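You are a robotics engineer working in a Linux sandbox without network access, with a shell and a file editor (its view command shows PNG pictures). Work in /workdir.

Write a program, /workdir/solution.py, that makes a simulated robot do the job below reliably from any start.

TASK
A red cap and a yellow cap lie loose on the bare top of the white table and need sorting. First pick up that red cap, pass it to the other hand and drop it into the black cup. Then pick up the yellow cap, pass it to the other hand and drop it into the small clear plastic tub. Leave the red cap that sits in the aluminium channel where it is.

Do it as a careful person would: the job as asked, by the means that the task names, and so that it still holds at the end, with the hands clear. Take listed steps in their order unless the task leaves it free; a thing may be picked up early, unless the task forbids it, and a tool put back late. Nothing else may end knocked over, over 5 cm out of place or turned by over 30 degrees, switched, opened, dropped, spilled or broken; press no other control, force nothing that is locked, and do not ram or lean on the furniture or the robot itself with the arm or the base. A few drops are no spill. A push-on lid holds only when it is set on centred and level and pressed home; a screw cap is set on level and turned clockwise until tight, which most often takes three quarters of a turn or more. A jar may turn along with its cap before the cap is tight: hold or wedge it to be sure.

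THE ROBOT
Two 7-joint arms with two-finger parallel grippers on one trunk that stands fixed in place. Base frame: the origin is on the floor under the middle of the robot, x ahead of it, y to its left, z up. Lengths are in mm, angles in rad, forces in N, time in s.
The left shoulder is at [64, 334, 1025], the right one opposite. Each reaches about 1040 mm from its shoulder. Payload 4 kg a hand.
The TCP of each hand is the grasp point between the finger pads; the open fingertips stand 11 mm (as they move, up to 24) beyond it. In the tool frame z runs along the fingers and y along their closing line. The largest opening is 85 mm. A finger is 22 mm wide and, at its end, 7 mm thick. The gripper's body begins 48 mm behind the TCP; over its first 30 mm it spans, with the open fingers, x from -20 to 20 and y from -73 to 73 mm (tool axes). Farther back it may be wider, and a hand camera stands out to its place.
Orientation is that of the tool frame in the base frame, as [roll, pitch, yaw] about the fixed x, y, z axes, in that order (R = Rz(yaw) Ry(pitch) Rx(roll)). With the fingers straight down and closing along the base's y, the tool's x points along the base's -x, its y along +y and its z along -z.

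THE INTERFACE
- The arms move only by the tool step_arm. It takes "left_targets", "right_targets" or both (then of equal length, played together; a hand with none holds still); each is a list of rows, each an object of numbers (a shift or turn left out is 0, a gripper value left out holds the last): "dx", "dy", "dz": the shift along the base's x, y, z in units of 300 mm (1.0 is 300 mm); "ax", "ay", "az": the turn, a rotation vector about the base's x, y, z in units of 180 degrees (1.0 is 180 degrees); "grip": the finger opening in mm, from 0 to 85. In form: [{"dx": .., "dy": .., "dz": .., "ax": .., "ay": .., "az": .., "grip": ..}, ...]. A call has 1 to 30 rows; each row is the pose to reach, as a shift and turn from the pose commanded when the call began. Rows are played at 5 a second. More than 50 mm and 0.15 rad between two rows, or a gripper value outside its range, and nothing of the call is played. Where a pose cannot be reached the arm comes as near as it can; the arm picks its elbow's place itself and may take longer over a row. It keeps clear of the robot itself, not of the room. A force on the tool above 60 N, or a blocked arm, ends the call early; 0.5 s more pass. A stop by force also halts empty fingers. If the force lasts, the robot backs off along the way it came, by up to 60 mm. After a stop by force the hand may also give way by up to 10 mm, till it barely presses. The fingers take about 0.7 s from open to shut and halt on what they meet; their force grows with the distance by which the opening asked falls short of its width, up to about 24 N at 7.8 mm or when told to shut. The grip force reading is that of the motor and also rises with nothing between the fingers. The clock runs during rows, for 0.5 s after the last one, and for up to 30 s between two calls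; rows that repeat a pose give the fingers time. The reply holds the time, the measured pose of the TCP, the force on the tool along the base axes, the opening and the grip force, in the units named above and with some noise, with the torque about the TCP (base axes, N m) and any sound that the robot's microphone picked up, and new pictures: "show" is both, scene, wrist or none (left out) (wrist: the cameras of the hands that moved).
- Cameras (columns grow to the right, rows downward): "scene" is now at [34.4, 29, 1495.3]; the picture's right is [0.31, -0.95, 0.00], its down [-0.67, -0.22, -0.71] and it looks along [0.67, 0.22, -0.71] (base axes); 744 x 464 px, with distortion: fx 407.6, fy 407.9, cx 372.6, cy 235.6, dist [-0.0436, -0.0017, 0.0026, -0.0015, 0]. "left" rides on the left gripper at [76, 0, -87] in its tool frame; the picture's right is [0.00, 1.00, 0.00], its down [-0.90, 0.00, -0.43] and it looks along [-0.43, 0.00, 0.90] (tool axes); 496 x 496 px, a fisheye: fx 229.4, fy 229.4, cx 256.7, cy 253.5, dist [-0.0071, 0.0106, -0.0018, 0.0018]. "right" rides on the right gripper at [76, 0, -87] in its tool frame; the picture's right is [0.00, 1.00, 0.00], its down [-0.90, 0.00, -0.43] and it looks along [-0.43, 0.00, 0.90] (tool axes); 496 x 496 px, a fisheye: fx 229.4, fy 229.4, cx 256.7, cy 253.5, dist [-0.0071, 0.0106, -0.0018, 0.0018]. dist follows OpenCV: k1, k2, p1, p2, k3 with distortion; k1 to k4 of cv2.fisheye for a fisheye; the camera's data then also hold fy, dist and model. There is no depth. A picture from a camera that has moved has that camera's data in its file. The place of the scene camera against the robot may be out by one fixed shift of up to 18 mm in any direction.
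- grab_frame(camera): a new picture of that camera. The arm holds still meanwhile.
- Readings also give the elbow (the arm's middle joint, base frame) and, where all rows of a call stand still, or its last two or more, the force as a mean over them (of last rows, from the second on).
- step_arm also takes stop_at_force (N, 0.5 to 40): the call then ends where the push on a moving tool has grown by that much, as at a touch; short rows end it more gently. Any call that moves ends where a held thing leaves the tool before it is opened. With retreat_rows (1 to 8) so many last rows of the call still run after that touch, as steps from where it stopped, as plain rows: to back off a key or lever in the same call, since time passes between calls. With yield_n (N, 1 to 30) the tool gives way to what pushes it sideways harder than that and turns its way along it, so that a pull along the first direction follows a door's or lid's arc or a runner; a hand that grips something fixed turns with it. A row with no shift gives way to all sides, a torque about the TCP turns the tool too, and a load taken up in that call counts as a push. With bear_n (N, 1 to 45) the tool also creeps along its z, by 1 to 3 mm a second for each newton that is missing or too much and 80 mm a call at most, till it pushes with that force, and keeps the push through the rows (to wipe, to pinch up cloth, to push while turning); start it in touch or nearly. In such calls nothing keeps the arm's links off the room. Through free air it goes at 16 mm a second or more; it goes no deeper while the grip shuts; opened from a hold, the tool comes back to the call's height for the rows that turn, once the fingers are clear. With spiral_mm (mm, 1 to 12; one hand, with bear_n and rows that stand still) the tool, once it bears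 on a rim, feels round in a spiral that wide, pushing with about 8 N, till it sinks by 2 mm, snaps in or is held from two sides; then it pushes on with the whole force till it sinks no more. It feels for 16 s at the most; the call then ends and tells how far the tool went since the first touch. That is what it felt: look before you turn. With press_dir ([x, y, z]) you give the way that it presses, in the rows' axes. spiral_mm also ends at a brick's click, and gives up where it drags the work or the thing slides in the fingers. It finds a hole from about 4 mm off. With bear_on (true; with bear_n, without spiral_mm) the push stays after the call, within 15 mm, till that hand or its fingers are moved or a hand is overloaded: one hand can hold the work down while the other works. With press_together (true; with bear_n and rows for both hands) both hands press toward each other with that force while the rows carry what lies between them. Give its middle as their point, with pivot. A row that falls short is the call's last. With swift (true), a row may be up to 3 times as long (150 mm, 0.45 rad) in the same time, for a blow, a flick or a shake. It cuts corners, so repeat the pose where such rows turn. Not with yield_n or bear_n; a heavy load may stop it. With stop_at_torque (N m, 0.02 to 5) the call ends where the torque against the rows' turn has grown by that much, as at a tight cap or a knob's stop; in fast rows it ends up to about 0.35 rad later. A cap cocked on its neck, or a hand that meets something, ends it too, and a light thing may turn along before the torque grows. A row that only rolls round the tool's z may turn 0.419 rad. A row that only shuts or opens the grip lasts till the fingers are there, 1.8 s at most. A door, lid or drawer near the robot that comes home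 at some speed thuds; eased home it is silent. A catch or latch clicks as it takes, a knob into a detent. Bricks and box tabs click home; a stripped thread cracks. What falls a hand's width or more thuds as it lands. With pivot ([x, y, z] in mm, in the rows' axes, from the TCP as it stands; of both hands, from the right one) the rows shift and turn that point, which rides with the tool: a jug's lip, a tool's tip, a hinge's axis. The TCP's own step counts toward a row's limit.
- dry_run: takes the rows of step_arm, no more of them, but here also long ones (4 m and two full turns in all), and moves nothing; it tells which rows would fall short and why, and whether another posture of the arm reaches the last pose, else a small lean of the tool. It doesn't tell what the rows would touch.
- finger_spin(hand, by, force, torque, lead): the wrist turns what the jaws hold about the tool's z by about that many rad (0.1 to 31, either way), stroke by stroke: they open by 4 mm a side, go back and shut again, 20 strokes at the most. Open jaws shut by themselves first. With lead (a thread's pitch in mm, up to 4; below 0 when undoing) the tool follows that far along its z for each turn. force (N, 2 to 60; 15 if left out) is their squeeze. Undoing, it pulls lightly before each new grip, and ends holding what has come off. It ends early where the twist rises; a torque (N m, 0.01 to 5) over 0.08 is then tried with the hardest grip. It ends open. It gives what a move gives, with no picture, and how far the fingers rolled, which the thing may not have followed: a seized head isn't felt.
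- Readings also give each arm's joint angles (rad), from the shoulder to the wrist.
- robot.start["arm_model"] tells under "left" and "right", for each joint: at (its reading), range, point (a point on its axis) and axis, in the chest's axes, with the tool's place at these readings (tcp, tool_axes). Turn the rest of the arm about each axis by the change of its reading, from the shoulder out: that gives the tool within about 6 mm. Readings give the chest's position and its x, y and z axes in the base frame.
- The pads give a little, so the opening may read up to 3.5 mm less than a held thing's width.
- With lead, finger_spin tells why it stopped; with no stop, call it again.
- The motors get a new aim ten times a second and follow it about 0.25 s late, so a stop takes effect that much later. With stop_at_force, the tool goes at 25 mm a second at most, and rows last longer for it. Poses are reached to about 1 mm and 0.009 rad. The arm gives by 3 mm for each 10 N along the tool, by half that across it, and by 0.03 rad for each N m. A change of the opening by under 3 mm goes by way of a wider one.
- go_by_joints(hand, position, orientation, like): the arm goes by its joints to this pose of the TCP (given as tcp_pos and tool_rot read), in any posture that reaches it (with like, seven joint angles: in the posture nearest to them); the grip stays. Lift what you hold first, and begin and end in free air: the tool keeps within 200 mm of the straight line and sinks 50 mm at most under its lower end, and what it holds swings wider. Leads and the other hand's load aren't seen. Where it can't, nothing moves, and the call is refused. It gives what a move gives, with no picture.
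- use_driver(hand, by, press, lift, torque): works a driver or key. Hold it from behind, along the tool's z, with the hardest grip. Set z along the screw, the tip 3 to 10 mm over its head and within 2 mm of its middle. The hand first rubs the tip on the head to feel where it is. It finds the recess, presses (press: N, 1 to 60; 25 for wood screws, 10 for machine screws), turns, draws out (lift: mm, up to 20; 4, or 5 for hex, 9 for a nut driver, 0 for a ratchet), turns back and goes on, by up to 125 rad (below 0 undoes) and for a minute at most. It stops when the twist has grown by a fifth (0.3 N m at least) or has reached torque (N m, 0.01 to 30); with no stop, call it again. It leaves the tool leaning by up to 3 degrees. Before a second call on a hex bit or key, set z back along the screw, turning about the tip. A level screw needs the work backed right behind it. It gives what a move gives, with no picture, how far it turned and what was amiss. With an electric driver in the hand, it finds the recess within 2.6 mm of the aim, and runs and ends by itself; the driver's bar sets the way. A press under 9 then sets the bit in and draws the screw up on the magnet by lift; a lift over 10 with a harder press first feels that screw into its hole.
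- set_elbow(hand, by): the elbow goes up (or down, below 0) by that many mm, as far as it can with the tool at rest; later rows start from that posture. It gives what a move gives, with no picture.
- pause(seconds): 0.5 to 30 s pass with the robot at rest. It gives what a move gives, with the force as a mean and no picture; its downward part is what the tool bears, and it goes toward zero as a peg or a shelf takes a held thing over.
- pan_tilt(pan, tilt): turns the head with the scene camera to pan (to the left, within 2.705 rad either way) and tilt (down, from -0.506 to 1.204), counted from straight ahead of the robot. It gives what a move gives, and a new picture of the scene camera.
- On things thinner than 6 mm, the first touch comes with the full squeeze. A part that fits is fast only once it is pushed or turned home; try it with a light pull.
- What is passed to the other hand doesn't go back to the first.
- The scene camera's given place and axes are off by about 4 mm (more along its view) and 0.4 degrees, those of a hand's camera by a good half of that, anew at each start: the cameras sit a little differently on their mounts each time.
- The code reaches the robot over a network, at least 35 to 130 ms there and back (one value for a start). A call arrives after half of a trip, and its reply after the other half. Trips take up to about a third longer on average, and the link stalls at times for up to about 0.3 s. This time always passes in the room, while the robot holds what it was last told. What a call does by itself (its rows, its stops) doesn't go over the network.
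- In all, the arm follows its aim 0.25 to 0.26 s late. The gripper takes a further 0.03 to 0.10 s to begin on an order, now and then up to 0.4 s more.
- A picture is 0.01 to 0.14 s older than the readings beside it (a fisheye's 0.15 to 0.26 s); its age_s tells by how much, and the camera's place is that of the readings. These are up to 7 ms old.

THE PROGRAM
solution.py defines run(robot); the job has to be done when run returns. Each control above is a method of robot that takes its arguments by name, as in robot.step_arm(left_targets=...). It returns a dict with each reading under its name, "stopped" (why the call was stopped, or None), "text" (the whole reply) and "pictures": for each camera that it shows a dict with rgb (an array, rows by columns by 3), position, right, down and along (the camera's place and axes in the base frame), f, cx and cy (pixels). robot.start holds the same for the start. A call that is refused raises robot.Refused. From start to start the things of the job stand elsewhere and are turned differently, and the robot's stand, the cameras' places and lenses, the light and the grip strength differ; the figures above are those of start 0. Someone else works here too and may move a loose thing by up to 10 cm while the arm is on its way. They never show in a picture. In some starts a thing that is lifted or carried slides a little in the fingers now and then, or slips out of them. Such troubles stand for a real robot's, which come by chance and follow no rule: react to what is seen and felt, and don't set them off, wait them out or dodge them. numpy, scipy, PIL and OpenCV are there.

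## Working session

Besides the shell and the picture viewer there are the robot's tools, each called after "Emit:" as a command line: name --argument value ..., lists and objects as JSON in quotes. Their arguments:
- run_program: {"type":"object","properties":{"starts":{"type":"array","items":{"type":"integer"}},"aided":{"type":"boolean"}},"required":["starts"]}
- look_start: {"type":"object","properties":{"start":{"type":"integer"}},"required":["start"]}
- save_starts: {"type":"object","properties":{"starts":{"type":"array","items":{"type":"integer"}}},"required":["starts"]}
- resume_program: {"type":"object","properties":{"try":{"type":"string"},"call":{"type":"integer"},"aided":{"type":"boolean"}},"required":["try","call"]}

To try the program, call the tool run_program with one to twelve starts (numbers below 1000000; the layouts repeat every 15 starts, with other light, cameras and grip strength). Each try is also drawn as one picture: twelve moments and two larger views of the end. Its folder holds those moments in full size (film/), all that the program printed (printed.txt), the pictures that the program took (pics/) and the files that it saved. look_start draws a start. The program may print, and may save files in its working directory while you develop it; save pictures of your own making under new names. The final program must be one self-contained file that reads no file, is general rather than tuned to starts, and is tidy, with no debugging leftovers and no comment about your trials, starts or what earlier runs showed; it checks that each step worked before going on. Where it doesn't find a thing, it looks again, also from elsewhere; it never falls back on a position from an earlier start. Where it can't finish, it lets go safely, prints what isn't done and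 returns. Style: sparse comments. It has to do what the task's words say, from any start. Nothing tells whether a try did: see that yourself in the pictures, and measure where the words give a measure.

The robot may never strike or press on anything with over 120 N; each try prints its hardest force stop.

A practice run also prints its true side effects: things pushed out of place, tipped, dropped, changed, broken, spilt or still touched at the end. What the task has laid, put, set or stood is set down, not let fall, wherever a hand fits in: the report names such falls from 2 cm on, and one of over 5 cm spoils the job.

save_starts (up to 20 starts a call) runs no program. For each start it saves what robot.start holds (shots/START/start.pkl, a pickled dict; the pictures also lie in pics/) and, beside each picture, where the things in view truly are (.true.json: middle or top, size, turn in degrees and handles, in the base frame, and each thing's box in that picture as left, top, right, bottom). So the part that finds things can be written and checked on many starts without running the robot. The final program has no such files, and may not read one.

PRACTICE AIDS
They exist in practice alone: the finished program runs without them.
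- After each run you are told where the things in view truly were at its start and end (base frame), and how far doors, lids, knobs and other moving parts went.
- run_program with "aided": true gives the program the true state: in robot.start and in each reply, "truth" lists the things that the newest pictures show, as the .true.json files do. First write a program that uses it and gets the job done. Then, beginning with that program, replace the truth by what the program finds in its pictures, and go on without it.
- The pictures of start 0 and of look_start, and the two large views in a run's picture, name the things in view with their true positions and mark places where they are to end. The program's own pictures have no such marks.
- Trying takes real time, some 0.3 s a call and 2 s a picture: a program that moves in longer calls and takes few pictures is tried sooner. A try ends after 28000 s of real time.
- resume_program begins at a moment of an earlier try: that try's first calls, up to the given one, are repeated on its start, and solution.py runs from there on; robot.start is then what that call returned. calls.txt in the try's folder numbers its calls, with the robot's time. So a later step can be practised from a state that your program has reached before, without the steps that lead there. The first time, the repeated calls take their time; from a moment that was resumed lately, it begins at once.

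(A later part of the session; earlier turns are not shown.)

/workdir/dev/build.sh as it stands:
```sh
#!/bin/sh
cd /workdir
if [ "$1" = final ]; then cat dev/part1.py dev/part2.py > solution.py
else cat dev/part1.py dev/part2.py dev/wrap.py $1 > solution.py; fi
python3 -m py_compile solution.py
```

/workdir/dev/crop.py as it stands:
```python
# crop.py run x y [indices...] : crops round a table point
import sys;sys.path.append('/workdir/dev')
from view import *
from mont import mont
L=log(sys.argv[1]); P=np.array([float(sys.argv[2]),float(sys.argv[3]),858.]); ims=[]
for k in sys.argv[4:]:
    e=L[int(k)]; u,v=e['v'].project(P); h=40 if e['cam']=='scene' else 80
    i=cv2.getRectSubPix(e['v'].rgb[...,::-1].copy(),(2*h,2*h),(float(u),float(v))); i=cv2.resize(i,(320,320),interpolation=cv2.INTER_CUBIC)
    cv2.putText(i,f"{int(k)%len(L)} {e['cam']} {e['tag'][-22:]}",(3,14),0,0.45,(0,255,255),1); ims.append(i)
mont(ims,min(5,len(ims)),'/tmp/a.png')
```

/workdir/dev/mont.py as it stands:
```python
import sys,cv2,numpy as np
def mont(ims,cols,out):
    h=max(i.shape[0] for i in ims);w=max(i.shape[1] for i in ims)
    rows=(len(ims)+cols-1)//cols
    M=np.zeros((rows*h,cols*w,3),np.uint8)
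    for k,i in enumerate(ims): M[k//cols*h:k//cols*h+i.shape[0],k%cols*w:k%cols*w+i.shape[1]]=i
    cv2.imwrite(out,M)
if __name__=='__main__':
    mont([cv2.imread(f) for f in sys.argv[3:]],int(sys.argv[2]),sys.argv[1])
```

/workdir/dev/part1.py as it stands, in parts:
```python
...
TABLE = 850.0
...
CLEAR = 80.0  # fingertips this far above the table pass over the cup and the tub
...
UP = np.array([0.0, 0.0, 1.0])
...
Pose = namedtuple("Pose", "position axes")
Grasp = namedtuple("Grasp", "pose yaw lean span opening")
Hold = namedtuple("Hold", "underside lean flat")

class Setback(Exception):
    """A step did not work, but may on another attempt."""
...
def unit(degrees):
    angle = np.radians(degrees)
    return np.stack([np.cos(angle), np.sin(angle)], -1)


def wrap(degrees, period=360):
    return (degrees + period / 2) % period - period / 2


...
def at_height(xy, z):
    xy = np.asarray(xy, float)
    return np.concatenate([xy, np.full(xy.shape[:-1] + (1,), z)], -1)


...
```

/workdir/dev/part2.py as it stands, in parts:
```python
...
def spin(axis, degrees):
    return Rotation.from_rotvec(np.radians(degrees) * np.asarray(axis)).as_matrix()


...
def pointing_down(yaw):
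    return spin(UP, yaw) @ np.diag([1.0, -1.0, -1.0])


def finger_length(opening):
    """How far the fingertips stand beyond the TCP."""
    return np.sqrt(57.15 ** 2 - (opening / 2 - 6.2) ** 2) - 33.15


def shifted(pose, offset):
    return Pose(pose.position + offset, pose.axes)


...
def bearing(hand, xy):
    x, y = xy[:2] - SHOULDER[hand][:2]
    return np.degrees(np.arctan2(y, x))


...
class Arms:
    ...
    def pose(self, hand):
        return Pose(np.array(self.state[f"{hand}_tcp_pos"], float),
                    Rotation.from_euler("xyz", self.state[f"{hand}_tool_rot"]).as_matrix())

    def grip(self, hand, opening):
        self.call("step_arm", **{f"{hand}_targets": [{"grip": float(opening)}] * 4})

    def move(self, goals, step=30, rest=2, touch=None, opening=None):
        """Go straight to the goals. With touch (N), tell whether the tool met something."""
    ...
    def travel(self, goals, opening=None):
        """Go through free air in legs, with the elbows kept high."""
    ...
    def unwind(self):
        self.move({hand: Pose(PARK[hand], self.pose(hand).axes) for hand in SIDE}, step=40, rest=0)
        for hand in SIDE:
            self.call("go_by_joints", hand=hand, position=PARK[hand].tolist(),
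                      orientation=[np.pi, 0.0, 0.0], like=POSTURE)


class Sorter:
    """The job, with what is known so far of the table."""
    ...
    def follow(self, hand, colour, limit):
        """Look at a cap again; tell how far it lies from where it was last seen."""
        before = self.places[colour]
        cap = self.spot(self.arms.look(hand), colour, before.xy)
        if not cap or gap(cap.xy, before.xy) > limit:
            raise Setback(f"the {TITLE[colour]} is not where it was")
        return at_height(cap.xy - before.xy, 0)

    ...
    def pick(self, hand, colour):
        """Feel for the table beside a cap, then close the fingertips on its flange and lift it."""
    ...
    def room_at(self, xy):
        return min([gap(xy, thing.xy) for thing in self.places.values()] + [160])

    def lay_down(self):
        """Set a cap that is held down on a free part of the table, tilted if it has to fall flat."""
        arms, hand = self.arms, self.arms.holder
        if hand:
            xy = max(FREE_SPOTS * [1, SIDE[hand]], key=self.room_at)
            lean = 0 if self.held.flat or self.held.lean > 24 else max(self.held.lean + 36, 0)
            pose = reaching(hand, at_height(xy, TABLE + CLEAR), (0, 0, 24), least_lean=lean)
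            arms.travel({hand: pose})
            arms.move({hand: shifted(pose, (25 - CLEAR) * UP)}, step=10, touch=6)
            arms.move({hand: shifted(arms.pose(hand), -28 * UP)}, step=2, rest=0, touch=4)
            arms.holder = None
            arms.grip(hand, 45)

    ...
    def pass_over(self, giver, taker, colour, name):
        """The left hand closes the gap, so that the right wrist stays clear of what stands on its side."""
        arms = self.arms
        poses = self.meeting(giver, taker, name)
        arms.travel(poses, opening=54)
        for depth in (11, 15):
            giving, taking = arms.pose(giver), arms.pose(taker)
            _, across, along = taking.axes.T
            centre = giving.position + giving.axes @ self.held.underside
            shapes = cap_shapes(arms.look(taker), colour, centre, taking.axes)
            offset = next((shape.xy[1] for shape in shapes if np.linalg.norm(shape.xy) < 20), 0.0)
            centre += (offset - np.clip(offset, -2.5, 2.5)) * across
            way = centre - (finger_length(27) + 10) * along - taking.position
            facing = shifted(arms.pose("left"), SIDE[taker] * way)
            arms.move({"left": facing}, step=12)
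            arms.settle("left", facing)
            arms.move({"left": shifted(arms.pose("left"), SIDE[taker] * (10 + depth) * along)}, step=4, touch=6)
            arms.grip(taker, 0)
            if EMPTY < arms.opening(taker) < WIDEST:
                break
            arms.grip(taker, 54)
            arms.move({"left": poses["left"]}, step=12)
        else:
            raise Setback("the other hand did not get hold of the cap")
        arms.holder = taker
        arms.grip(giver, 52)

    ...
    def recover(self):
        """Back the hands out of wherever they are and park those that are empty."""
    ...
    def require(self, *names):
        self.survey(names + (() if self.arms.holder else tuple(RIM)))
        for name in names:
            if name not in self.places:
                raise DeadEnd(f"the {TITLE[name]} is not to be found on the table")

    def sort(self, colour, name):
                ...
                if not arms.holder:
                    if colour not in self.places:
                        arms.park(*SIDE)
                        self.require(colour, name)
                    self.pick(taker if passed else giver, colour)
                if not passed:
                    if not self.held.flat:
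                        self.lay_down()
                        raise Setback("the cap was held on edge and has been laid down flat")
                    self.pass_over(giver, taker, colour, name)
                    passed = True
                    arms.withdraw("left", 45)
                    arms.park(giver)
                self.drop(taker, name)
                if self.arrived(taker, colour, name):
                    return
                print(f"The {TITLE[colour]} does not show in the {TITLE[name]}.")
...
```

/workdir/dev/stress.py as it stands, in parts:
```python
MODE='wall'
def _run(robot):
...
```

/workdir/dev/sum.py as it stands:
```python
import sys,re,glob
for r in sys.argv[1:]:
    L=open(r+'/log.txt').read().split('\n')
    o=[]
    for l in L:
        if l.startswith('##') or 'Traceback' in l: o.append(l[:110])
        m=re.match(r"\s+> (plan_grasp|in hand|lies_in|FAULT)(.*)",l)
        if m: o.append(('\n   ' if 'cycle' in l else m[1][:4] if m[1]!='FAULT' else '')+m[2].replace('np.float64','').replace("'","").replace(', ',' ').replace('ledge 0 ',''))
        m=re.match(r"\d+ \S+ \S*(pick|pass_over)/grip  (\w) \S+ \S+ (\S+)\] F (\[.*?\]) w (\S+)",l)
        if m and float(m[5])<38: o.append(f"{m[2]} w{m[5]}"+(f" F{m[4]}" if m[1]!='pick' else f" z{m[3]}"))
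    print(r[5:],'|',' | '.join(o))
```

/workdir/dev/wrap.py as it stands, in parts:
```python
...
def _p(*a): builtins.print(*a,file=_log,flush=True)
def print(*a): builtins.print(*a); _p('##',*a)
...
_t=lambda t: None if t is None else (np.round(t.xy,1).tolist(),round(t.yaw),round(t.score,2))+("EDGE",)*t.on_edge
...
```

```bash
cd /workdir; cat runs/012_start1/printed.txt; grep -v "travel\|pic" runs/012_start1/log.txt | cut -c1-135 | head -60
```

```text
Setback with the red cap: the cap slipped out of the fingers.
1 111.2 unwind/move  l [420.0, 469.8, 1158.7] F [0, -1, 0] w 85.1 [-0.4, 0.2, -0.1, 1.3, 0.0, 1.7, 0.4] el [125, 367, 1440] 
1 111.2 unwind/move  r [420.7, -470.9, 1159.9] F [0, 0, 0] w 84.8 [-0.5, 0.2, -0.2, 1.3, 0.0, 1.7, 0.3] el [120, -374, 1437] 
2 112.0 unwind go_ l [419.7, 469.7, 1160.2] F [0, 0, 0] w 85.1 [-0.4, 0.2, -0.1, 1.3, 0.0, 1.7, 0.4] el [125, 367, 1440] 
3 113.4 unwind go_ r [419.8, -470.0, 1160.2] F [0, 0, 0] w 84.8 [-0.4, 0.2, -0.0, 1.3, 0.0, 1.7, 0.4] el [126, -362, 1437] 
   > spot ('red', ([693.8, 82.0], 176, np.float64(-0.64)))
   > spot ('yellow', ([653.0, 311.7], 85, np.float64(-1.05)))
   > spot ('cup', ([885.5, -268.0], 0, 1.0))
   > spot ('tub', ([642.0, -92.0], 148, 0.79))
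   > spot ('tub', ([640.0, -94.0], 144, 0.92))
   > spot ('red', ([685.3, 79.6], 174, np.float64(-0.49)))
   > plan_grasp (264, 0, 30, 48, 'ledge', 0, 'skew', 0, 'room', [99, 99, 95, 88, 68, 36])
   > spot ('red', ([683.5, 79.1], 173, np.float64(-0.43)))
   > spot ('red', ([683.5, 80.2], 173, np.float64(-0.38)))
## Setback with the red cap: the cap slipped out of the fingers.
24 151.1 recover/grip  l [692.4, 103.0, 971.7] F [1, 1, -1] w 37.8 [-0.1, 1.0, -0.6, 0.8, -0.0, 1.3, 0.9] el [399, 362, 1274] 
   > spot ('red', ([694.8, 48.5], 67, np.float64(-0.96)))
   > spot ('yellow', ([653.0, 311.6], 85, np.float64(-1.02)))
   > spot ('cup', ([886.0, -268.0], 0, 1.0))
   > spot ('tub', ([642.0, -92.0], 148, 0.8))
   > spot ('tub', ([640.0, -92.0], 144, 0.95))
   > spot ('red', ([686.7, 47.1], 67, np.float64(-0.45)))
   > plan_grasp (337, 0, 30, 48, 'ledge', 0, 'skew', 0, 'room', [73, 61, 44, 33, 22, 87])
   > spot ('red', ([685.9, 47.0], 67, np.float64(-0.5)))
   > spot ('red', ([685.1, 46.9], 68, np.float64(-0.39)))
   > in hand [([2.2, -0.3], 1, np.float64(-1.05))]
52 201.8 pass_over/move  l [711.3, 111.7, 1010.1] F [0, 0, 1] w 30.4 [-0.2, 1.2, -0.3, 0.9, -1.3, 1.6, 0.5] el [441, 431, 1172] 
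53 202.7 pass_over/settle/move  l [710.2, 111.4, 1007.7] F [-1, 0, 0] w 30.4 [-0.2, 1.2, -0.3, 0.9, -1.3, 1.6, 0.6] el [441, 433, 1171]
54 204.9 pass_over/move  l [709.9, 91.3, 1008.1] F [0, 0, 0] w 30.4 [-0.2, 1.2, -0.3, 1.0, -1.3, 1.5, 0.6] el [445, 424, 1174] 
55 206.7 pass_over/grip  r [711.4, 54.3, 1008.0] F [0, 0, 0] w 24.2 [0.0, 1.2, -0.3, 0.9, -1.4, 1.3, 2.1] el [456, -330, 1174] 
56 208.3 pass_over/grip  l [710.1, 91.4, 1008.1] F [-1, 0, 0] w 52.5 [-0.2, 1.2, -0.3, 0.9, -1.3, 1.5, 0.6] el [444, 424, 1171] 
57 209.5 withdraw/move  l [710.8, 134.8, 1009.5] F [0, 0, 0] w 52.5 [-0.3, 1.2, -0.3, 0.9, -1.2, 1.6, 0.5] el [440, 445, 1165] 
   > spot ('cup', ([874.5, -265.5], 0, 0.85))
64 222.7 drop/move  r [866.2, -268.2, 961.1] F [0, -1, 1] w 24.2 [0.2, 1.1, 0.6, 0.4, -0.6, 1.3, 0.2] el [432, -264, 1214] 
66 223.8 drop/settle/move  r [867.1, -266.4, 960.9] F [0, 0, 0] w 24.2 [0.2, 1.1, 0.6, 0.5, -0.6, 1.3, 0.2] el [429, -264, 1216] 
67 225.6 drop/move  r [867.2, -264.8, 942.0] F [1, 0, 0] w 24.2 [0.2, 1.1, 0.7, 0.5, -0.7, 1.2, 0.2] el [427, -252, 1214] 
68 227.2 drop/grip  r [867.2, -264.8, 942.0] F [1, 1, 0] w 33.9 [0.2, 1.1, 0.7, 0.5, -0.7, 1.2, 0.2] el [427, -252, 1214] 
69 228.6 drop/move  r [868.2, -266.2, 977.3] F [0, 0, 0] w 33.8 [0.2, 1.1, 0.7, 0.4, -0.7, 1.3, 0.1] el [432, -267, 1208] 
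   > spot ('cup', ([874.5, -265.5], 0, 1.0))
   > lies_in True
   > spot ('red', None)
   > spot ('yellow', ([652.9, 311.9], 85, np.float64(-1.03)))
   > spot ('cup', ([885.5, -268.0], 0, 1.0))
   > spot ('tub', ([644.0, -92.0], 148, 0.84))
   > spot ('yellow', ([654.0, 309.2], 85, np.float64(-0.33)))
   > plan_grasp (355, 0, 30, 48, 'ledge', 0, 'skew', 0, 'room', [99, 99, 99, 99, 99, 99])
   > spot ('yellow', ([654.4, 309.4], 84, np.float64(-0.42)))
   > spot ('yellow', ([655.0, 308.3], 86, np.float64(-0.37)))
   > in hand [([0.8, -1.1], 1, np.float64(-0.5))]
91 266.2 pass_over/move  l [712.5, 112.4, 1006.7] F [-1, 0, 0] w 30.3 [-0.3, 1.2, -0.3, 0.9, -1.3, 1.5, 0.6] el [440, 437, 1167] 
92 267.2 pass_over/settle/move  l [712.0, 110.7, 1005.1] F [0, 0, 0] w 30.3 [-0.3, 1.2, -0.3, 0.9, -1.3, 1.5, 0.6] el [441, 438, 1167] 
93 269.4 pass_over/move  l [712.0, 89.7, 1004.6] F [-2, 0, 0] w 30.3 [-0.2, 1.2, -0.3, 1.0, -1.3, 1.5, 0.6] el [445, 428, 1170] 
94 271.1 pass_over/grip  r [709.3, 54.5, 1005.5] F [-2, 0, 0] w 24.1 [0.1, 1.2, 0.1, 1.0, -1.7, 1.5, 2.2] el [451, -280, 1179] 
95 272.9 pass_over/grip  l [712.1, 89.6, 1004.6] F [0, 0, 0] w 51.7 [-0.2, 1.2, -0.3, 1.0, -1.3, 1.5, 0.6] el [445, 428, 1170] 
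96 274.1 withdraw/move  l [712.6, 133.6, 1006.0] F [-1, 0, 0] w 51.7 [-0.3, 1.2, -0.3, 0.9, -1.2, 1.6, 0.5] el [440, 447, 1163] 
   > spot ('tub', ([642.0, -92.0], 144, 0.83))
103 288.9 drop/move  r [643.2, -92.5, 958.7] F [0, 1, 0] w 23.4 [0.6, 0.9, 0.8, 0.8, -0.6, 1.6, 0.8] el [332, -132, 1277] 
105 290.1 drop/settle/move  r [642.0, -92.6, 957.8] F [0, 0, 0] w 23.4 [0.7, 0.9, 0.7, 0.9, -0.6, 1.5, 0.8] el [328, -135, 1282] 
106 293.3 drop/move  r [641.5, -91.1, 904.3] F [0, -1, 2] w 23.4 [0.7, 0.9, 0.8, 1.0, -0.6, 1.4, 0.9] el [334, -120, 1267] 
107 294.8 drop/grip  r [641.5, -91.2, 904.2] F [0, 0, 0] w 33.5 [0.7, 0.9, 0.8, 1.0, -0.6, 1.4, 0.9] el [334, -120, 1267] 
108 296.4 drop/move  r [642.6, -93.3, 976.2] F [-1, 0, 0] w 33.5 [0.6, 0.9, 0.7, 0.8, -0.6, 1.6, 0.8] el [330, -137, 1281] 
```

```bash
cd /workdir; cat > dev/e3.py <<'E'
def _run(robot):
    global plan_grasp
    S=Sorter(robot); A=S.arms; A.unwind(); real=plan_grasp
    rng=np.random.default_rng(int(abs(robot.start['pictures']['scene']['position'][0]*1000)))
    def forced(hand,cap,floor,obs,ledge,failed):
        yaw=min([cap.yaw+90*q for q in range(4)],key=lambda y:abs(wrap(y-bearing(hand,cap.xy)-80)))
        span=30 if round((yaw-cap.yaw)/90)%2 else 24
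        axes=pointing_down(yaw)@spin([0,1,0],-44); tips=at_height(cap.xy-5*unit(yaw),floor+7.6)
        return Grasp(Pose(tips-finger_length(span+18)*axes[:,2],axes),yaw,-44,span,span+18)
    for cycle in range(4):
        colour=('red','yellow')[cycle%2]; hand='left'
        try:
            S.require(colour)
            if cycle<2: S.pick(hand,colour); S.lay_down(); S.recover(); S.require(colour)
            plan_grasp=forced; S.pick(hand,colour); plan_grasp=real
            for _ in range(500):
                t=np.array([rng.uniform(640,800),rng.uniform(40,330)])
                if S.room_at(t)>150: break
            ax=pointing_down(bearing(hand,t)+rng.uniform(-60,60))@spin([0,1,0],46)
            p=Pose(at_height(t,TABLE+8)-24*ax[:,2],ax)
            A.travel({hand:shifted(p,CLEAR*UP)}); A.move({hand:shifted(p,14*UP)},step=15); A.move({hand:shifted(p,-3*UP)},step=1.5,rest=0,touch=2)
            A.holder=None; A.grip(hand,50); _p('   > FAULT cycle',cycle,colour,t.round(),A.pose(hand).position-p.position)
            S.recover()
            for attempt in range(4):
                try:
                    S.require(colour); _p('   > FAULT sees',_t(S.places[colour]))
                    S.pick(hand,colour); flat=S.held.flat; _p('   > FAULT flat',flat)
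                    S.lay_down(); S.recover()
                    if flat: break
                except Setback as e: print('cycle',cycle,e); S.recover()
        except (Setback,DeadEnd) as e: print('harness',cycle,e); plan_grasp=real; S.recover(); S.lay_down(); S.recover()
E
dev/build.sh dev/e3.py
```

```text
(no output)
```

Emit:
run_program --starts '[0,3]'

```text
start 0: the program ran to its end; ended at 412 s after 206 calls; force stops 0; side effects: none; picture: runs/013_start0/film.png
truly, at the start (base frame, mm): red plastic cap middle [661.0, 419.0, 855.0], turned -152.0 degrees; sorting cup middle [765.0, -143.0, 882.0], turned -29.0 degrees; yellow plastic cap middle [515.0, 161.0, 855.0], turned -170.0 degrees; spare parts box middle [612.0, -3.0, 880.0], turned -19.0 degrees
truly, at the end (base frame, mm): red plastic cap middle [740.0, 110.0, 855.0], turned -109.0 degrees; sorting cup middle [765.0, -143.0, 882.0], turned -29.0 degrees; yellow plastic cap middle [649.0, 260.0, 855.0], turned 83.0 degrees; spare parts box middle [612.0, -3.0, 880.0], turned -19.0 degrees; sensor cable middle [670.0, -593.0, 838.0]
truly, parts that move: top left table drawer slides from 0 (shut) to 380 (open) mm: 0 at the start, 0 to 0 on the way, 0 at the end; pen release button slides from 0 (shut) to 2 (open) mm: -0 at the start, -0 to -0 on the way, -0 at the end; vacuum regulator knob turns from -60 (shut) to 60 (open) degrees: -0 at the start, -0 to -0 on the way, -0 at the end
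harness 0 a hand fell short of its goal
harness 2 a hand fell short of its goal
cycle 3 the yellow cap is not where it was

start 3: the program ran to its end; ended at 200 s after 91 calls; force stops 0; side effects: none; picture: runs/013_start3/film.png
truly, at the start (base frame, mm): red plastic cap middle [646.0, 375.0, 855.0], turned 114.0 degrees; sorting cup middle [757.0, -281.0, 882.0], turned 74.0 degrees; yellow plastic cap middle [661.0, 119.0, 855.0], turned -8.0 degrees; spare parts box middle [548.0, 93.0, 880.0], turned 101.0 degrees
truly, at the end (base frame, mm): red plastic cap middle [741.0, 260.0, 855.0], turned 83.0 degrees; sorting cup middle [757.0, -281.0, 882.0], turned 74.0 degrees; yellow plastic cap middle [707.0, 81.0, 855.0], turned 69.0 degrees; spare parts box middle [548.0, 93.0, 880.0], turned 101.0 degrees; sensor cable middle [670.0, -643.0, 838.0]
truly, parts that move: top left table drawer slides from 0 (shut) to 380 (open) mm: 0 at the start, 0 to 0 on the way, 0 at the end; pen release button slides from 0 (shut) to 2 (open) mm: -0 at the start, -0 to -0 on the way, -0 at the end
harness 0 a hand fell short of its goal
harness 1 a hand fell short of its goal
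harness 2 a hand fell short of its goal
harness 3 a hand fell short of its goal
```

```bash
cd /workdir; python3 dev/sum.py runs/013_*; grep -B4 "## harness" runs/013_start3/log.txt | cut -c1-170 | head -24; grep -B12 -A12 "## cycle 3" runs/013_start0/log.txt | cut -c1-150
```

```text
013_start0 | plan (297 0 30 48 skew 0 room [69 64 55 53 66 99]) | l w29.9 z873.9 | ## harness 0 a hand fell short of its goal | plan (13 -12 24 42 ledge 180 skew 0 room [95 81 65 56 43 97]) | l w24.3 z875.7 | l w29.9 z874.5 | 
    cycle 1 yellow [697. 282.] [ 0.03671285 -0.04414239 -0.37180089] |  sees ([714.9 299.8] 86 (-1.72)) | plan (363 0 30 48 skew 0 room [99 99 99 99 99 99]) | l w30.2 z873.7 |  flat False |  sees ([642.9 270.7] 82 (-0.62)) | plan (354 0 30 48 skew 0 room [99 99 99 99 99 99]) | l w29.9 z873.5 |  flat True | ## harness 2 a hand fell short of its goal | l w23.7 z874.9 | 
    cycle 3 yellow [692. 263.] [0.13694448 0.37907476 0.12819911] |  sees ([708.3 281.3] 16 (-1.01)) | plan (378 0 30 48 skew 0 room [99 99 94 89 93 99]) | ## cycle 3 the yellow cap is not where it was |  sees ([708.4 281.6] 17 (-0.89)) | plan (400 0 30 53 skew 18 room [99 99 90 85 86 99]) | l w24.3 z874.0 |  flat False |  sees ([635.4 273.2] 163 (-0.68)) | plan (426 0 30 48 skew 0 room [99 99 99 99 99 99]) | l w30.0 z873.8 |  flat True
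013_start3 | plan (384 0 30 48 skew 0 room [99 99 99 98 92 79]) | l w30.1 z873.9 | ## harness 0 a hand fell short of its goal | plan (263 0 30 48 skew 0 room [51 41 24 11 10 39]) | l w30.1 z873.4 | ## harness 1 a hand fell short of its goal | ## harness 2 a hand fell short of its goal | ## harness 3 a hand fell short of its goal
   > spot ('red', ([742.3, 263.3], 84, np.float64(-0.27)))
26 66.5 _run/pick/approach/travel/move  l [724.0, 286.2, 982.7] F [0, 0, 1] w 42.6 [-0.1, 1.0, -0.1, 0.4, -0.2, 1.7, -0.4] el [416, 364, 1244] 
27 69.6 _run/pick/approach/travel/move  l [733.9, 318.3, 965.8] F [0, 0, 0] w 42.6 [-0.2, 1.3, -0.7, 0.1, 0.1, 1.9, -0.9] el [449, 420, 1153] 
28 70.3 _run/pick/approach/travel/move  l [733.9, 318.4, 966.0] F [0, -1, 0] w 42.6 [-0.2, 1.3, -0.7, 0.0, 0.1, 1.9, -0.9] el [452, 420, 1148] 
## harness 0 a hand fell short of its goal
--
   > spot ('yellow', ([710.3, 84.2], 68, np.float64(-0.34)))
62 134.4 _run/pick/approach/travel/move  l [698.2, 114.6, 984.4] F [1, -1, 0] w 42.6 [0.1, 1.1, -0.4, 0.4, 0.1, 1.7, -0.5] el [423, 285, 1232] 
63 136.3 _run/pick/approach/travel/move  l [709.6, 141.1, 964.9] F [0, 0, 0] w 42.6 [0.1, 1.3, -0.5, 0.0, -0.0, 1.9, -0.9] el [461, 312, 1149] 
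64 139.9 _run/pick/approach/travel/move  l [700.0, 163.3, 944.7] F [-1, 0, 0] w 42.6 [-0.1, 1.4, -0.8, 0.0, 0.0, 2.0, -1.4] el [472, 357, 1109] 
## harness 1 a hand fell short of its goal
--
   > spot ('red', ([742.2, 263.4], 84, np.float64(-0.31)))
73 158.5 _run/pick/approach/travel/move  l [724.0, 287.4, 983.9] F [1, -1, 1] w 42.3 [-0.1, 1.1, -0.5, 0.4, 0.2, 1.7, -0.5] el [423, 388, 1231] 
74 160.7 _run/pick/approach/travel/move  l [734.4, 318.0, 967.9] F [0, 0, 0] w 42.3 [-0.2, 1.3, -0.6, 0.1, 0.1, 1.9, -0.9] el [453, 418, 1153] 
75 169.2 _run/pick/approach/travel/move  l [723.1, 340.5, 947.5] F [0, 0, -1] w 42.3 [-0.3, 1.4, -0.6, 0.0, -0.2, 2.0, -1.4] el [450, 465, 1111] 
## harness 2 a hand fell short of its goal
--
   > spot ('yellow', ([710.4, 84.2], 68, np.float64(-0.38)))
85 185.6 _run/pick/approach/travel/move  l [699.9, 113.1, 982.2] F [0, 0, -1] w 42.4 [0.1, 1.1, -0.8, 0.3, 0.4, 1.8, -0.5] el [436, 294, 1215] 
86 187.4 _run/pick/approach/travel/move  l [710.4, 141.0, 964.9] F [-1, 1, 1] w 42.4 [0.1, 1.3, -0.9, 0.0, 0.3, 1.9, -0.9] el [463, 314, 1146] 
87 189.7 _run/pick/approach/travel/move  l [700.2, 163.0, 945.4] F [0, -1, 0] w 42.4 [-0.1, 1.4, -1.0, 0.0, 0.3, 2.0, -1.4] el [472, 356, 1109] 
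## harness 3 a hand fell short of its goal
   > spot ('tub', ([614.0, 4.0], 164, 0.85))
   > FAULT sees ([708.3, 281.3], 16, np.float64(-1.01))
160 324.2 _run/pick/approach/surroundings/inspect/view_from_above/travel/move  l [665.1, 284.9, 999.4] F [0, 1, 0] w 85.2 [0.1, 0.8, 0.0, 0.9, -0.0, 1
161 pic 32 left _run/pick/approach/surroundings/inspect/view_from_above
   > spot ('yellow', ([692.7, 268.4], 108, np.float64(-2.11), 'EDGE'))
   > plan_grasp (378, 0, 30, 48, 'ledge', 0, 'skew', 0, 'room', [99, 99, 94, 89, 93, 99])
162 326.2 _run/pick/approach/travel/move  l [692.0, 268.8, 950.4] F [0, 0, -1] w 48.2 [0.1, 0.9, 0.1, 0.8, -0.1, 1.5, -0.4] el [380, 293, 1296] 
163 pic 33 left _run/pick/approach/follow
   > spot ('yellow', ([690.8, 267.6], 111, np.float64(-2.09), 'EDGE'))
164 329.7 _run/pick/approach/move  l [690.3, 267.6, 891.1] F [0, 0, 0] w 48.2 [0.1, 0.9, 0.1, 0.9, -0.1, 1.3, -0.4] el [391, 289, 1286] 
165 pic 34 left _run/pick/approach/follow
   > spot ('yellow', ([681.6, 264.5], 114, np.float64(-1.63)))
## cycle 3 the yellow cap is not where it was
166 331.5 _run/recover/move  l [691.0, 267.5, 960.0] F [0, 0, 0] w 48.2 [0.1, 0.9, 0.1, 0.8, -0.1, 1.5, -0.4] el [378, 290, 1297] 
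167 335.3 _run/recover/park/travel/move  l [419.0, 469.9, 1160.5] F [0, 0, 0] w 85.2 [-0.3, 0.2, 0.1, 1.3, -0.0, 1.7, 0.4] el [131, 357, 1441] 
169 pic 35 scene _run/require/survey/views
   > spot ('red', ([745.9, 117.7], 74, np.float64(-1.05)))
   > spot ('yellow', ([708.4, 281.6], 17, np.float64(-0.89)))
   > spot ('cup', ([774.5, -139.0], 0, 1.0))
   > spot ('tub', ([614.0, 4.0], 164, 0.84))
   > FAULT sees ([708.4, 281.6], 17, np.float64(-0.89))
170 341.1 _run/pick/approach/surroundings/inspect/view_from_above/travel/move  l [664.7, 286.4, 998.7] F [1, 0, 0] w 85.2 [0.1, 0.8, 0.0, 0.9, -0.0, 1
171 pic 36 left _run/pick/approach/surroundings/inspect/view_from_above
   > spot ('yellow', ([692.5, 268.4], 112, np.float64(-2.18), 'EDGE'))
   > plan_grasp (400, 0, 30, 53, 'ledge', 0, 'skew', 18, 'room', [99, 99, 90, 85, 86, 99])
```

```bash
cd /workdir; grep -n "EDGE\|FAULT" -B1 runs/013_start0/log.txt | grep "pic\|spot\|FAULT" | cut -c1-110; python3 dev/crop.py runs/013_start0 692 268 31 32 33 34 35 36 37 38; cp /tmp/a.png /tmp/b.png
```

```text
109:   > FAULT cycle 1 yellow [697. 282.] [ 0.03671285 -0.04414239 -0.37180089]
116-   > spot ('tub', ([614.0, 4.0], 164, 0.85))
117:   > FAULT sees ([714.9, 299.8], 86, np.float64(-1.72))
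119-86 pic 17 left _run/pick/approach/surroundings/inspect/view_from_above
120:   > spot ('yellow', ([700.9, 287.9], 93, np.float64(-1.88), 'EDGE'))
123-88 pic 18 left _run/pick/approach/follow
124:   > spot ('yellow', ([699.8, 287.8], 93, np.float64(-1.8), 'EDGE'))
131-94 194.5 _run/pick/move  l [699.2, 287.9, 953.8] F [0, 0, 0] w 30.2 [0.3, 0.9, 0.6, 0.8, -0.5, 1.5, 0.1] e
132:   > FAULT flat False
143-   > spot ('tub', ([614.0, 4.0], 164, 0.85))
144:   > FAULT sees ([642.9, 270.7], 82, np.float64(-0.62))
159-113 230.6 _run/pick/move  l [635.7, 263.2, 953.6] F [-1, 0, 0] w 29.9 [0.4, 0.8, 0.7, 1.1, -0.5, 1.4, 0.3]
160:   > FAULT flat True
214:   > FAULT cycle 3 yellow [692. 263.] [0.13694448 0.37907476 0.12819911]
222-   > spot ('tub', ([614.0, 4.0], 164, 0.85))
223:   > FAULT sees ([708.3, 281.3], 16, np.float64(-1.01))
225-161 pic 32 left _run/pick/approach/surroundings/inspect/view_from_above
226:   > spot ('yellow', ([692.7, 268.4], 108, np.float64(-2.11), 'EDGE'))
229-163 pic 33 left _run/pick/approach/follow
230:   > spot ('yellow', ([690.8, 267.6], 111, np.float64(-2.09), 'EDGE'))
241-   > spot ('tub', ([614.0, 4.0], 164, 0.84))
242:   > FAULT sees ([708.4, 281.6], 17, np.float64(-0.89))
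244-171 pic 36 left _run/pick/approach/surroundings/inspect/view_from_above
245:   > spot ('yellow', ([692.5, 268.4], 112, np.float64(-2.18), 'EDGE'))
248-173 pic 37 left _run/pick/approach/follow
249:   > spot ('yellow', ([690.5, 266.2], 113, np.float64(-2.02), 'EDGE'))
251-175 pic 38 left _run/pick/approach/follow
252:   > spot ('yellow', ([688.9, 265.0], 114, np.float64(-2.04), 'EDGE'))
256-179 356.1 _run/pick/move  l [690.7, 265.3, 953.2] F [1, 0, 1] w 24.3 [0.2, 0.9, 0.2, 0.8, -0.1, 1.5, -0.7]
257:   > FAULT flat False
269-   > spot ('tub', ([612.0, 4.0], 164, 0.85))
270:   > FAULT sees ([635.4, 273.2], 163, np.float64(-0.68))
285-199 394.5 _run/pick/move  l [632.9, 264.3, 953.6] F [0, 0, 0] w 30.0 [0.2, 0.7, 0.2, 1.1, -0.1, 1.3, -1.2]
286:   > FAULT flat True
```

View /tmp/b.png

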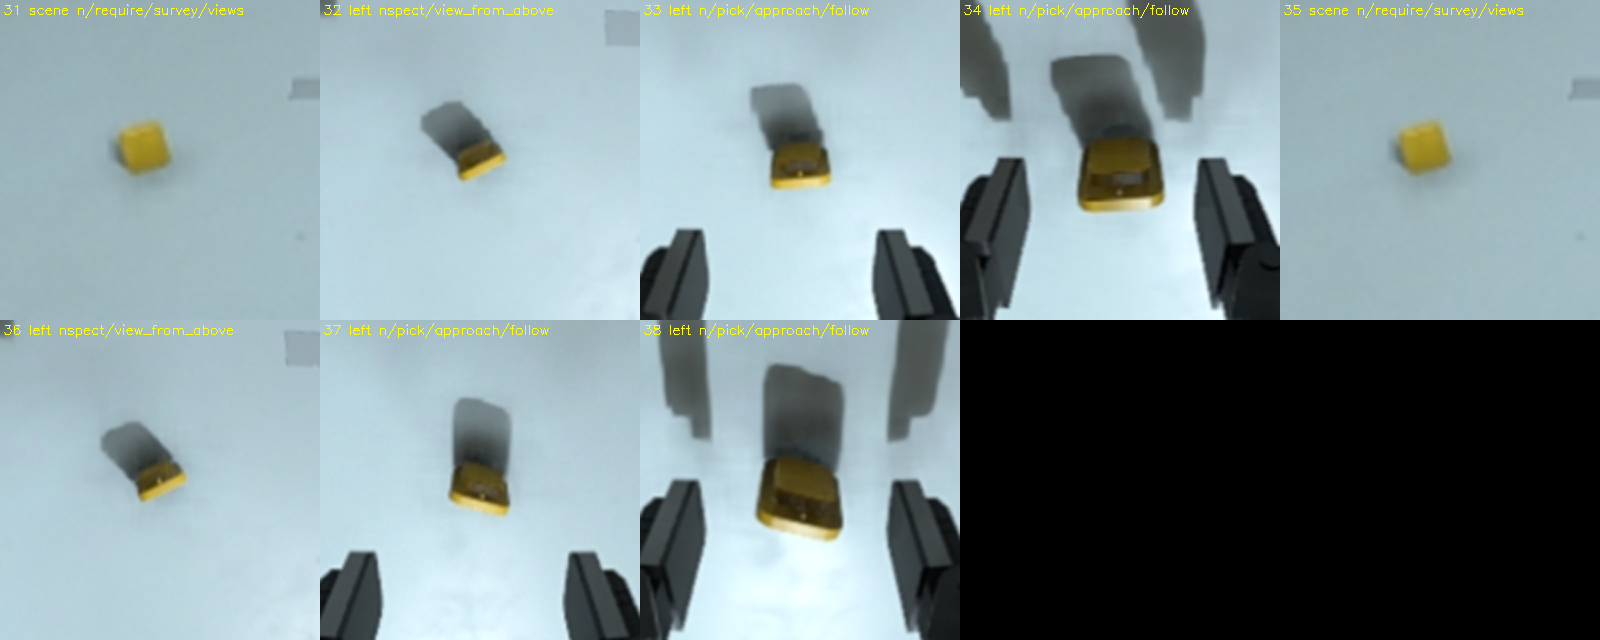

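```bash
cd /workdir; python3 - <<'E'
p=open('dev/part1.py').read()
p=p.replace('"underside lean flat"','"underside lean square"')
open('dev/part1.py','w').write(p)
p=open('dev/part2.py').read()
p=p.replace("self.held.flat","self.held.square")
p=p.replace("the cap was held on edge and has been laid down flat","the cap was not held squarely and has been laid down again")
p=p.replace('''        """Look at a cap again; tell how far it lies from where it was last seen."""
        before = self.places[colour]
''','''        """Look at a lying cap again; tell how far it is from where it was last seen."""
        before = self.places[colour]
        if before.on_edge:
            return np.zeros(3)
''')
p=p.replace('''        else:
            raise Setback("the other hand did not get hold of the cap")''','''        else:
            self.held = self.held._replace(square=False)
            raise Setback("the other hand did not get hold of the cap")''')
p=p.replace('''"""Set a cap that is held down on a free part of the table, tilted if it has to fall flat."""''','''"""Set a held cap down on a free part of the table; one held on edge is tilted so that it ends flat."""''')
open('dev/part2.py','w').write(p)
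p=open('dev/stress.py').read()
p=p.replace("MODE='wall'","MODE='drop'",1)
p=p.replace('''            except Setback as e: print('cycle',cycle,e)
''','''            except (Setback,DeadEnd) as e: print('cycle',cycle,e)
''')
p=p.replace('''                S.pick(hand,colour)
''','''                if not A.holder: S.pick(hand,colour)
                if not S.held.square: S.lay_down(); raise Setback('laid down')
''')
open('dev/stress.py','w').write(p)
E
sed -i 's/S.held.flat/S.held.square/' dev/e3.py; dev/build.sh dev/stress.py
```

```text
(no output)
```

Emit:
run_program --starts '[2,4,7,9]'

```text
start 2: the program ran to its end; ended at 382 s after 187 calls; force stops 0; side effects: red cap went back to the first hand; picture: runs/014_start2/film.png
truly, at the start (base frame, mm): red plastic cap middle [613.0, 85.0, 855.0], turned 159.0 degrees; sorting cup middle [767.0, -219.0, 882.0], turned -147.0 degrees; yellow plastic cap middle [521.0, 80.0, 855.0], turned -167.0 degrees; spare parts box middle [590.0, -194.0, 880.0], turned -68.0 degrees
truly, at the end (base frame, mm): red plastic cap middle [826.0, -222.0, 855.0], turned 33.0 degrees; sorting cup middle [767.0, -219.0, 882.0], turned -147.0 degrees; yellow plastic cap middle [701.0, -95.0, 855.0], turned -88.0 degrees; spare parts box middle [590.0, -194.0, 880.0], turned -68.0 degrees; sensor cable middle [670.0, -642.0, 838.0]
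truly, parts that move: vacuum regulator knob turns from -60 (shut) to 60 (open) degrees: -0 at the start, -0 to -0 on the way, -0 at the end; pen release button slides from 0 (shut) to 2 (open) mm: -0 at the start, -0 to -0 on the way, -0 at the end; top left table drawer slides from 0 (shut) to 380 (open) mm: 0 at the start, 0 to 0 on the way, 0 at the end

start 4: the program ran to its end; ended at 499 s after 261 calls; force stops 0; side effects: yellow cap went back to the first hand; red cap went back to the first hand; picture: runs/014_start4/film.png
truly, at the start (base frame, mm): red plastic cap middle [633.0, 302.0, 855.0], turned -159.0 degrees; sorting cup middle [862.0, -202.0, 882.0], turned -23.0 degrees; yellow plastic cap middle [752.0, 191.0, 855.0], turned 13.0 degrees; spare parts box middle [680.0, 26.0, 880.0], turned -141.0 degrees
truly, at the end (base frame, mm): red plastic cap middle [800.0, 28.0, 855.0], turned -142.0 degrees; sorting cup middle [862.0, -202.0, 882.0], turned -23.0 degrees; yellow plastic cap middle [709.0, 154.0, 855.0], turned 133.0 degrees; spare parts box middle [674.0, 17.0, 880.0], turned -144.0 degrees
truly, parts that move: top left table drawer slides from 0 (shut) to 380 (open) mm: 0 at the start, 0 to 0 on the way, 0 at the end; pen release button slides from 0 (shut) to 2 (open) mm: -0 at the start, -0 to -0 on the way, -0 at the end; vacuum regulator knob turns from -60 (shut) to 60 (open) degrees: -0 at the start, -0 to -0 on the way, -0 at the end
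cycle 4 the hand met something above the cap
cycle 4 the fingertips did not reach the table beside the cap

start 7: the program ran to its end; ended at 381 s after 194 calls; force stops 0; side effects: red cap went back to the first hand; picture: runs/014_start7/film.png
truly, at the start (base frame, mm): red plastic cap middle [707.0, 274.0, 855.0], turned -88.0 degrees; sorting cup middle [742.0, -332.0, 882.0], turned 15.0 degrees; yellow plastic cap middle [519.0, 157.0, 855.0], turned -127.0 degrees; spare parts box middle [625.0, 0.0, 880.0], turned 179.0 degrees
truly, at the end (base frame, mm): red plastic cap middle [563.0, 133.0, 855.0], turned -46.0 degrees; sorting cup middle [742.0, -332.0, 882.0], turned 15.0 degrees; yellow plastic cap middle [756.0, 339.0, 855.0], turned -167.0 degrees; spare parts box middle [625.0, 0.0, 880.0], turned 179.0 degrees
truly, parts that move: top left table drawer slides from 0 (shut) to 380 (open) mm: 0 at the start, 0 to 0 on the way, 0 at the end; pen release button slides from 0 (shut) to 2 (open) mm: -0 at the start, -0 to -0 on the way, -0 at the end; vacuum regulator knob turns from -60 (shut) to 60 (open) degrees: -0 at the start, -0 to -0 on the way, -0 at the end; top right table drawer slides from 0 (shut) to 380 (open) mm: 0 at the start, 0 to 0 on the way, 0 at the end

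start 9: the program ran to its end; ended at 395 s after 196 calls; force stops 0; side effects: yellow cap went back to the first hand; picture: runs/014_start9/film.png
truly, at the start (base frame, mm): red plastic cap middle [634.0, 399.0, 855.0], turned -29.0 degrees; sorting cup middle [816.0, -186.0, 882.0], turned -63.0 degrees; yellow plastic cap middle [749.0, 232.0, 855.0], turned -130.0 degrees; spare parts box middle [631.0, -122.0, 880.0], turned 30.0 degrees
truly, at the end (base frame, mm): red plastic cap middle [645.0, 196.0, 855.0], turned -109.0 degrees; sorting cup middle [816.0, -186.0, 882.0], turned -63.0 degrees; yellow plastic cap middle [721.0, 350.0, 855.0], turned -141.0 degrees; spare parts box middle [631.0, -122.0, 880.0], turned 30.0 degrees; sensor cable middle [670.0, -643.0, 838.0]
truly, parts that move: top left table drawer slides from 0 (shut) to 380 (open) mm: 0 at the start, 0 to 0 on the way, 0 at the end; pen release button slides from 0 (shut) to 2 (open) mm: -0 at the start, -0 to -0 on the way, -0 at the end; vacuum regulator knob turns from -60 (shut) to 60 (open) degrees: -0 at the start, -0 to -0 on the way, -0 at the end
```

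```bash
cd /workdir; python3 dev/sum.py runs/014_* | sed 's/ room \[\([0-9]* [0-9]*\) [0-9 ]*\]/ r\1/g' | cut -c1-330; grep -c EDGE runs/014_*/log.txt
```

```text
014_start2 | 
    cycle 0 left red [623. 101.] tub 174 | plan (338 0 24 42 skew 0 r59 59) | l w24.7 z874.4 |  put [709. 108.] | 
    cycle 1 left yellow [528.  96.] tub 204 | plan (13 0 24 42 ledge 180 skew 0 r99 99) | l w23.9 z874.1 | in h [([0.6 -5.9] 93 (-0.4))] | r w30.2 F[0, -1, -1] |  put [ 690. -141.] | 
    cycle 2 left red [825. -42.] tub 223 | plan (329 24 30 48 skew 0 r99 94) | l w30.1 z876.4 |  put [625. 267.] | 
    cycle 3 right yellow [692.   2.] tub 116 | plan (412 4 30 48 skew 0 r99 99) | r w29.7 z874.1 |  put [708. -74.] | 
    cycle 4 left red [795. 189.] tub 283 | plan (347 8 30 48 skew 0 r99 99) | l w30.1 z874.7 | in h [([1.0 -5.1] 176 (-0.49))] | r w24.0 F[1, 0, 0] |  put [786. 189.] | 
    cycle 5 left yellow [598.  58.] tub 145 | plan (404 0 30 48 skew 0 r99 99) | l w30.4 z873.7 |  put [760. -25.] | 
    cycle 6 left red [807. 249.] tub 315 | plan (345 8 24 42 skew 0 r99 99) | l w23.9 z875.2 |  put [799.   7.] | 
    cycle 7 left yellow [611.  -1.] tub 85 | plan (329 0 24 42 skew 0 r74 62) | l w23.9 z874.2 | in h [([1.2 -4.9] 89 (-0.47))] | r w29.9 F[0, -1, 0] |  put [646. -95.]
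014_start4 | 
    cycle 0 left red [643. 303.] tub 199 | plan (292 0 30 48 skew 0 r99 99) | l w29.9 z874.0 |  put [656. 259.] | 
    cycle 1 left yellow [764. 191.] tub 83 | plan (283 8 30 48 skew 0 r40 35) | l w29.9 z874.8 | in h [([-0.8 -0.6] 179 (-0.37))] | r w23.8 F[-3, -1, 1] |  put [624.  90.] | 
    cycle 2 left red [675. 154.] tub 65 | plan (264 12 24 46 skew -9 r3 5) | l w24.2 z876.0 |  put [768. 196.] | 
    cycle 3 left yellow [645. 131.] tub 68 | plan (262 0 30 48 skew 0 r50 41) | l w30.4 z873.8 |  put [640. 167.] | 
    cycle 4 right red [799.  82.] tub 39 | plan (399 24 30 53 skew -27 room [36 21 15 -5 -6 66]) | ## cycle 4 the hand met something above the cap | plan (373 24 24 53 skew 36 room [30 15 8 -7 -6 61]) | ## cycle 4 the fingertips did not reach the table beside the cap | plan (400 24 30 53 skew -27 room [39 24 17 -4 -6 68]) | r w3
    cycle 5 left yellow [646. 148.] tub 77 | plan (371 0 30 48 skew 0 r53 43) | l w30.1 z874.1 |  put [764. 127.] | 
    cycle 6 right red [835.  92.] tub 90 | plan (368 32 30 41 skew 0 r84 64) | r w29.8 z876.0 |  put [812.  24.] | 
    cycle 7 left yellow [710. 103.] tub 1 | plan (304 48 30 48 skew 0 r1 6) | l w30.3 z873.9 | in h [([0.2 -2.6] 177 (-0.72))] | r w24.6 F[-4, 0, 0] |  put [663. 146.]
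014_start7 | 
    cycle 0 left red [712. 261.] tub 236 | plan (362 0 30 48 skew 0 r48 46) | l w29.8 z874.4 |  put [809. 313.] | 
    cycle 1 left yellow [521. 143.] tub 118 | plan (324 -16 30 48 ledge 180 skew 0 r99 89) | l w29.9 z875.8 | in h [([0.4 -1.4] 1 (-0.45))] | r w24.2 F[-2, -1, 0] |  put [ 723. -125.] | 
    cycle 2 left red [816. 292.] tub 278 | plan (303 16 30 48 skew 0 r17 15) | l w30.0 z875.8 |  put [631. 248.] | 
    cycle 3 left yellow [752.  40.] tub 45 | plan (266 28 30 48 skew 0 r30 29) | l w29.9 z876.3 |  put [760. -88.] | 
    cycle 4 left red [530. 268.] tub 234 | plan (326 -12 30 48 ledge 180 skew 0 r99 99) | l w30.0 z875.4 | in h [([2.4 1.3] 2 (-0.57))] | r w24.0 F[2, 0, 0] |  put [689. 228.] | 
    cycle 5 right yellow [ 756. -266.] tub 197 | plan (314 4 30 48 skew 0 r24 22) | r w29.9 z874.7 |  put [816. 257.] | 
    cycle 6 left red [663. 336.] tub 310 | plan (372 0 30 48 skew 0 r89 88) | l w29.7 z873.8 |  put [633. 148.] | 
    cycle 7 left yellow [845. 280.] tub 268 | plan (368 16 30 48 skew 0 r28 25) | l w29.8 z875.8 | in h [([1.2 -1.5] 177 (-0.46))] | r w23.6 F[1, 1, 0] |  put [740. 299.]
014_start9 | 
    cycle 0 left red [664. 415.] tub 427 | plan (422 0 30 48 skew 0 r99 99) | l w30.0 z873.7 |  put [643. 249.] | 
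    cycle 1 left yellow [784. 245.] tub 220 | plan (319 4 30 48 skew 0 r49 48) | l w29.8 z874.4 | in h [([-0.1 -2.4] 179 (-0.5))] | r w24.1 F[-3, 0, 0] |  put [780. 161.] | 
    cycle 2 left red [677. 255.] tub 279 | plan (317 0 30 48 skew 0 r99 99) | l w30.1 z873.7 |  put [736.  15.] | 
    cycle 3 left yellow [904. 223.] tub 299 | plan (18 24 24 42 skew 0 r99 99) | l w24.1 z876.7 |  put [622.  23.] | 
    cycle 4 right red [743.  16.] tub 60 | plan (378 8 30 48 skew 0 r49 38) | r w30.0 z874.9 | in h [([1.7 -0.2] 1 (-1.03))] | l w24.2 F[2, 0, 0] |  put [667. 238.] | 
    cycle 5 left yellow [586.  97.] tub 181 | plan (418 0 30 48 skew 0 r99 99) | l w29.7 z874.0 |  put [700. -10.] | 
    cycle 6 left red [713. 369.] tub 363 | plan (2 0 24 42 skew 0 r99 99) | l w24.0 z874.2 |  put [716. 308.] | 
    cycle 7 left yellow [747. -43.] tub 35 | plan (298 52 24 35 skew 0 r10 5) | l w24.2 z873.4 | in h [([-1.1 -2.9] 88 (-0.51))] | r w30.0 F[-1, 0, 0] |  put [723. 323.]
runs/014_start2/log.txt:0
runs/014_start4/log.txt:0
runs/014_start7/log.txt:0
runs/014_start9/log.txt:0
```

```bash
cd /workdir; sed -i "1s/.*/MODE='far'/" dev/stress.py; dev/build.sh dev/stress.py
```

```text
(no output)
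```

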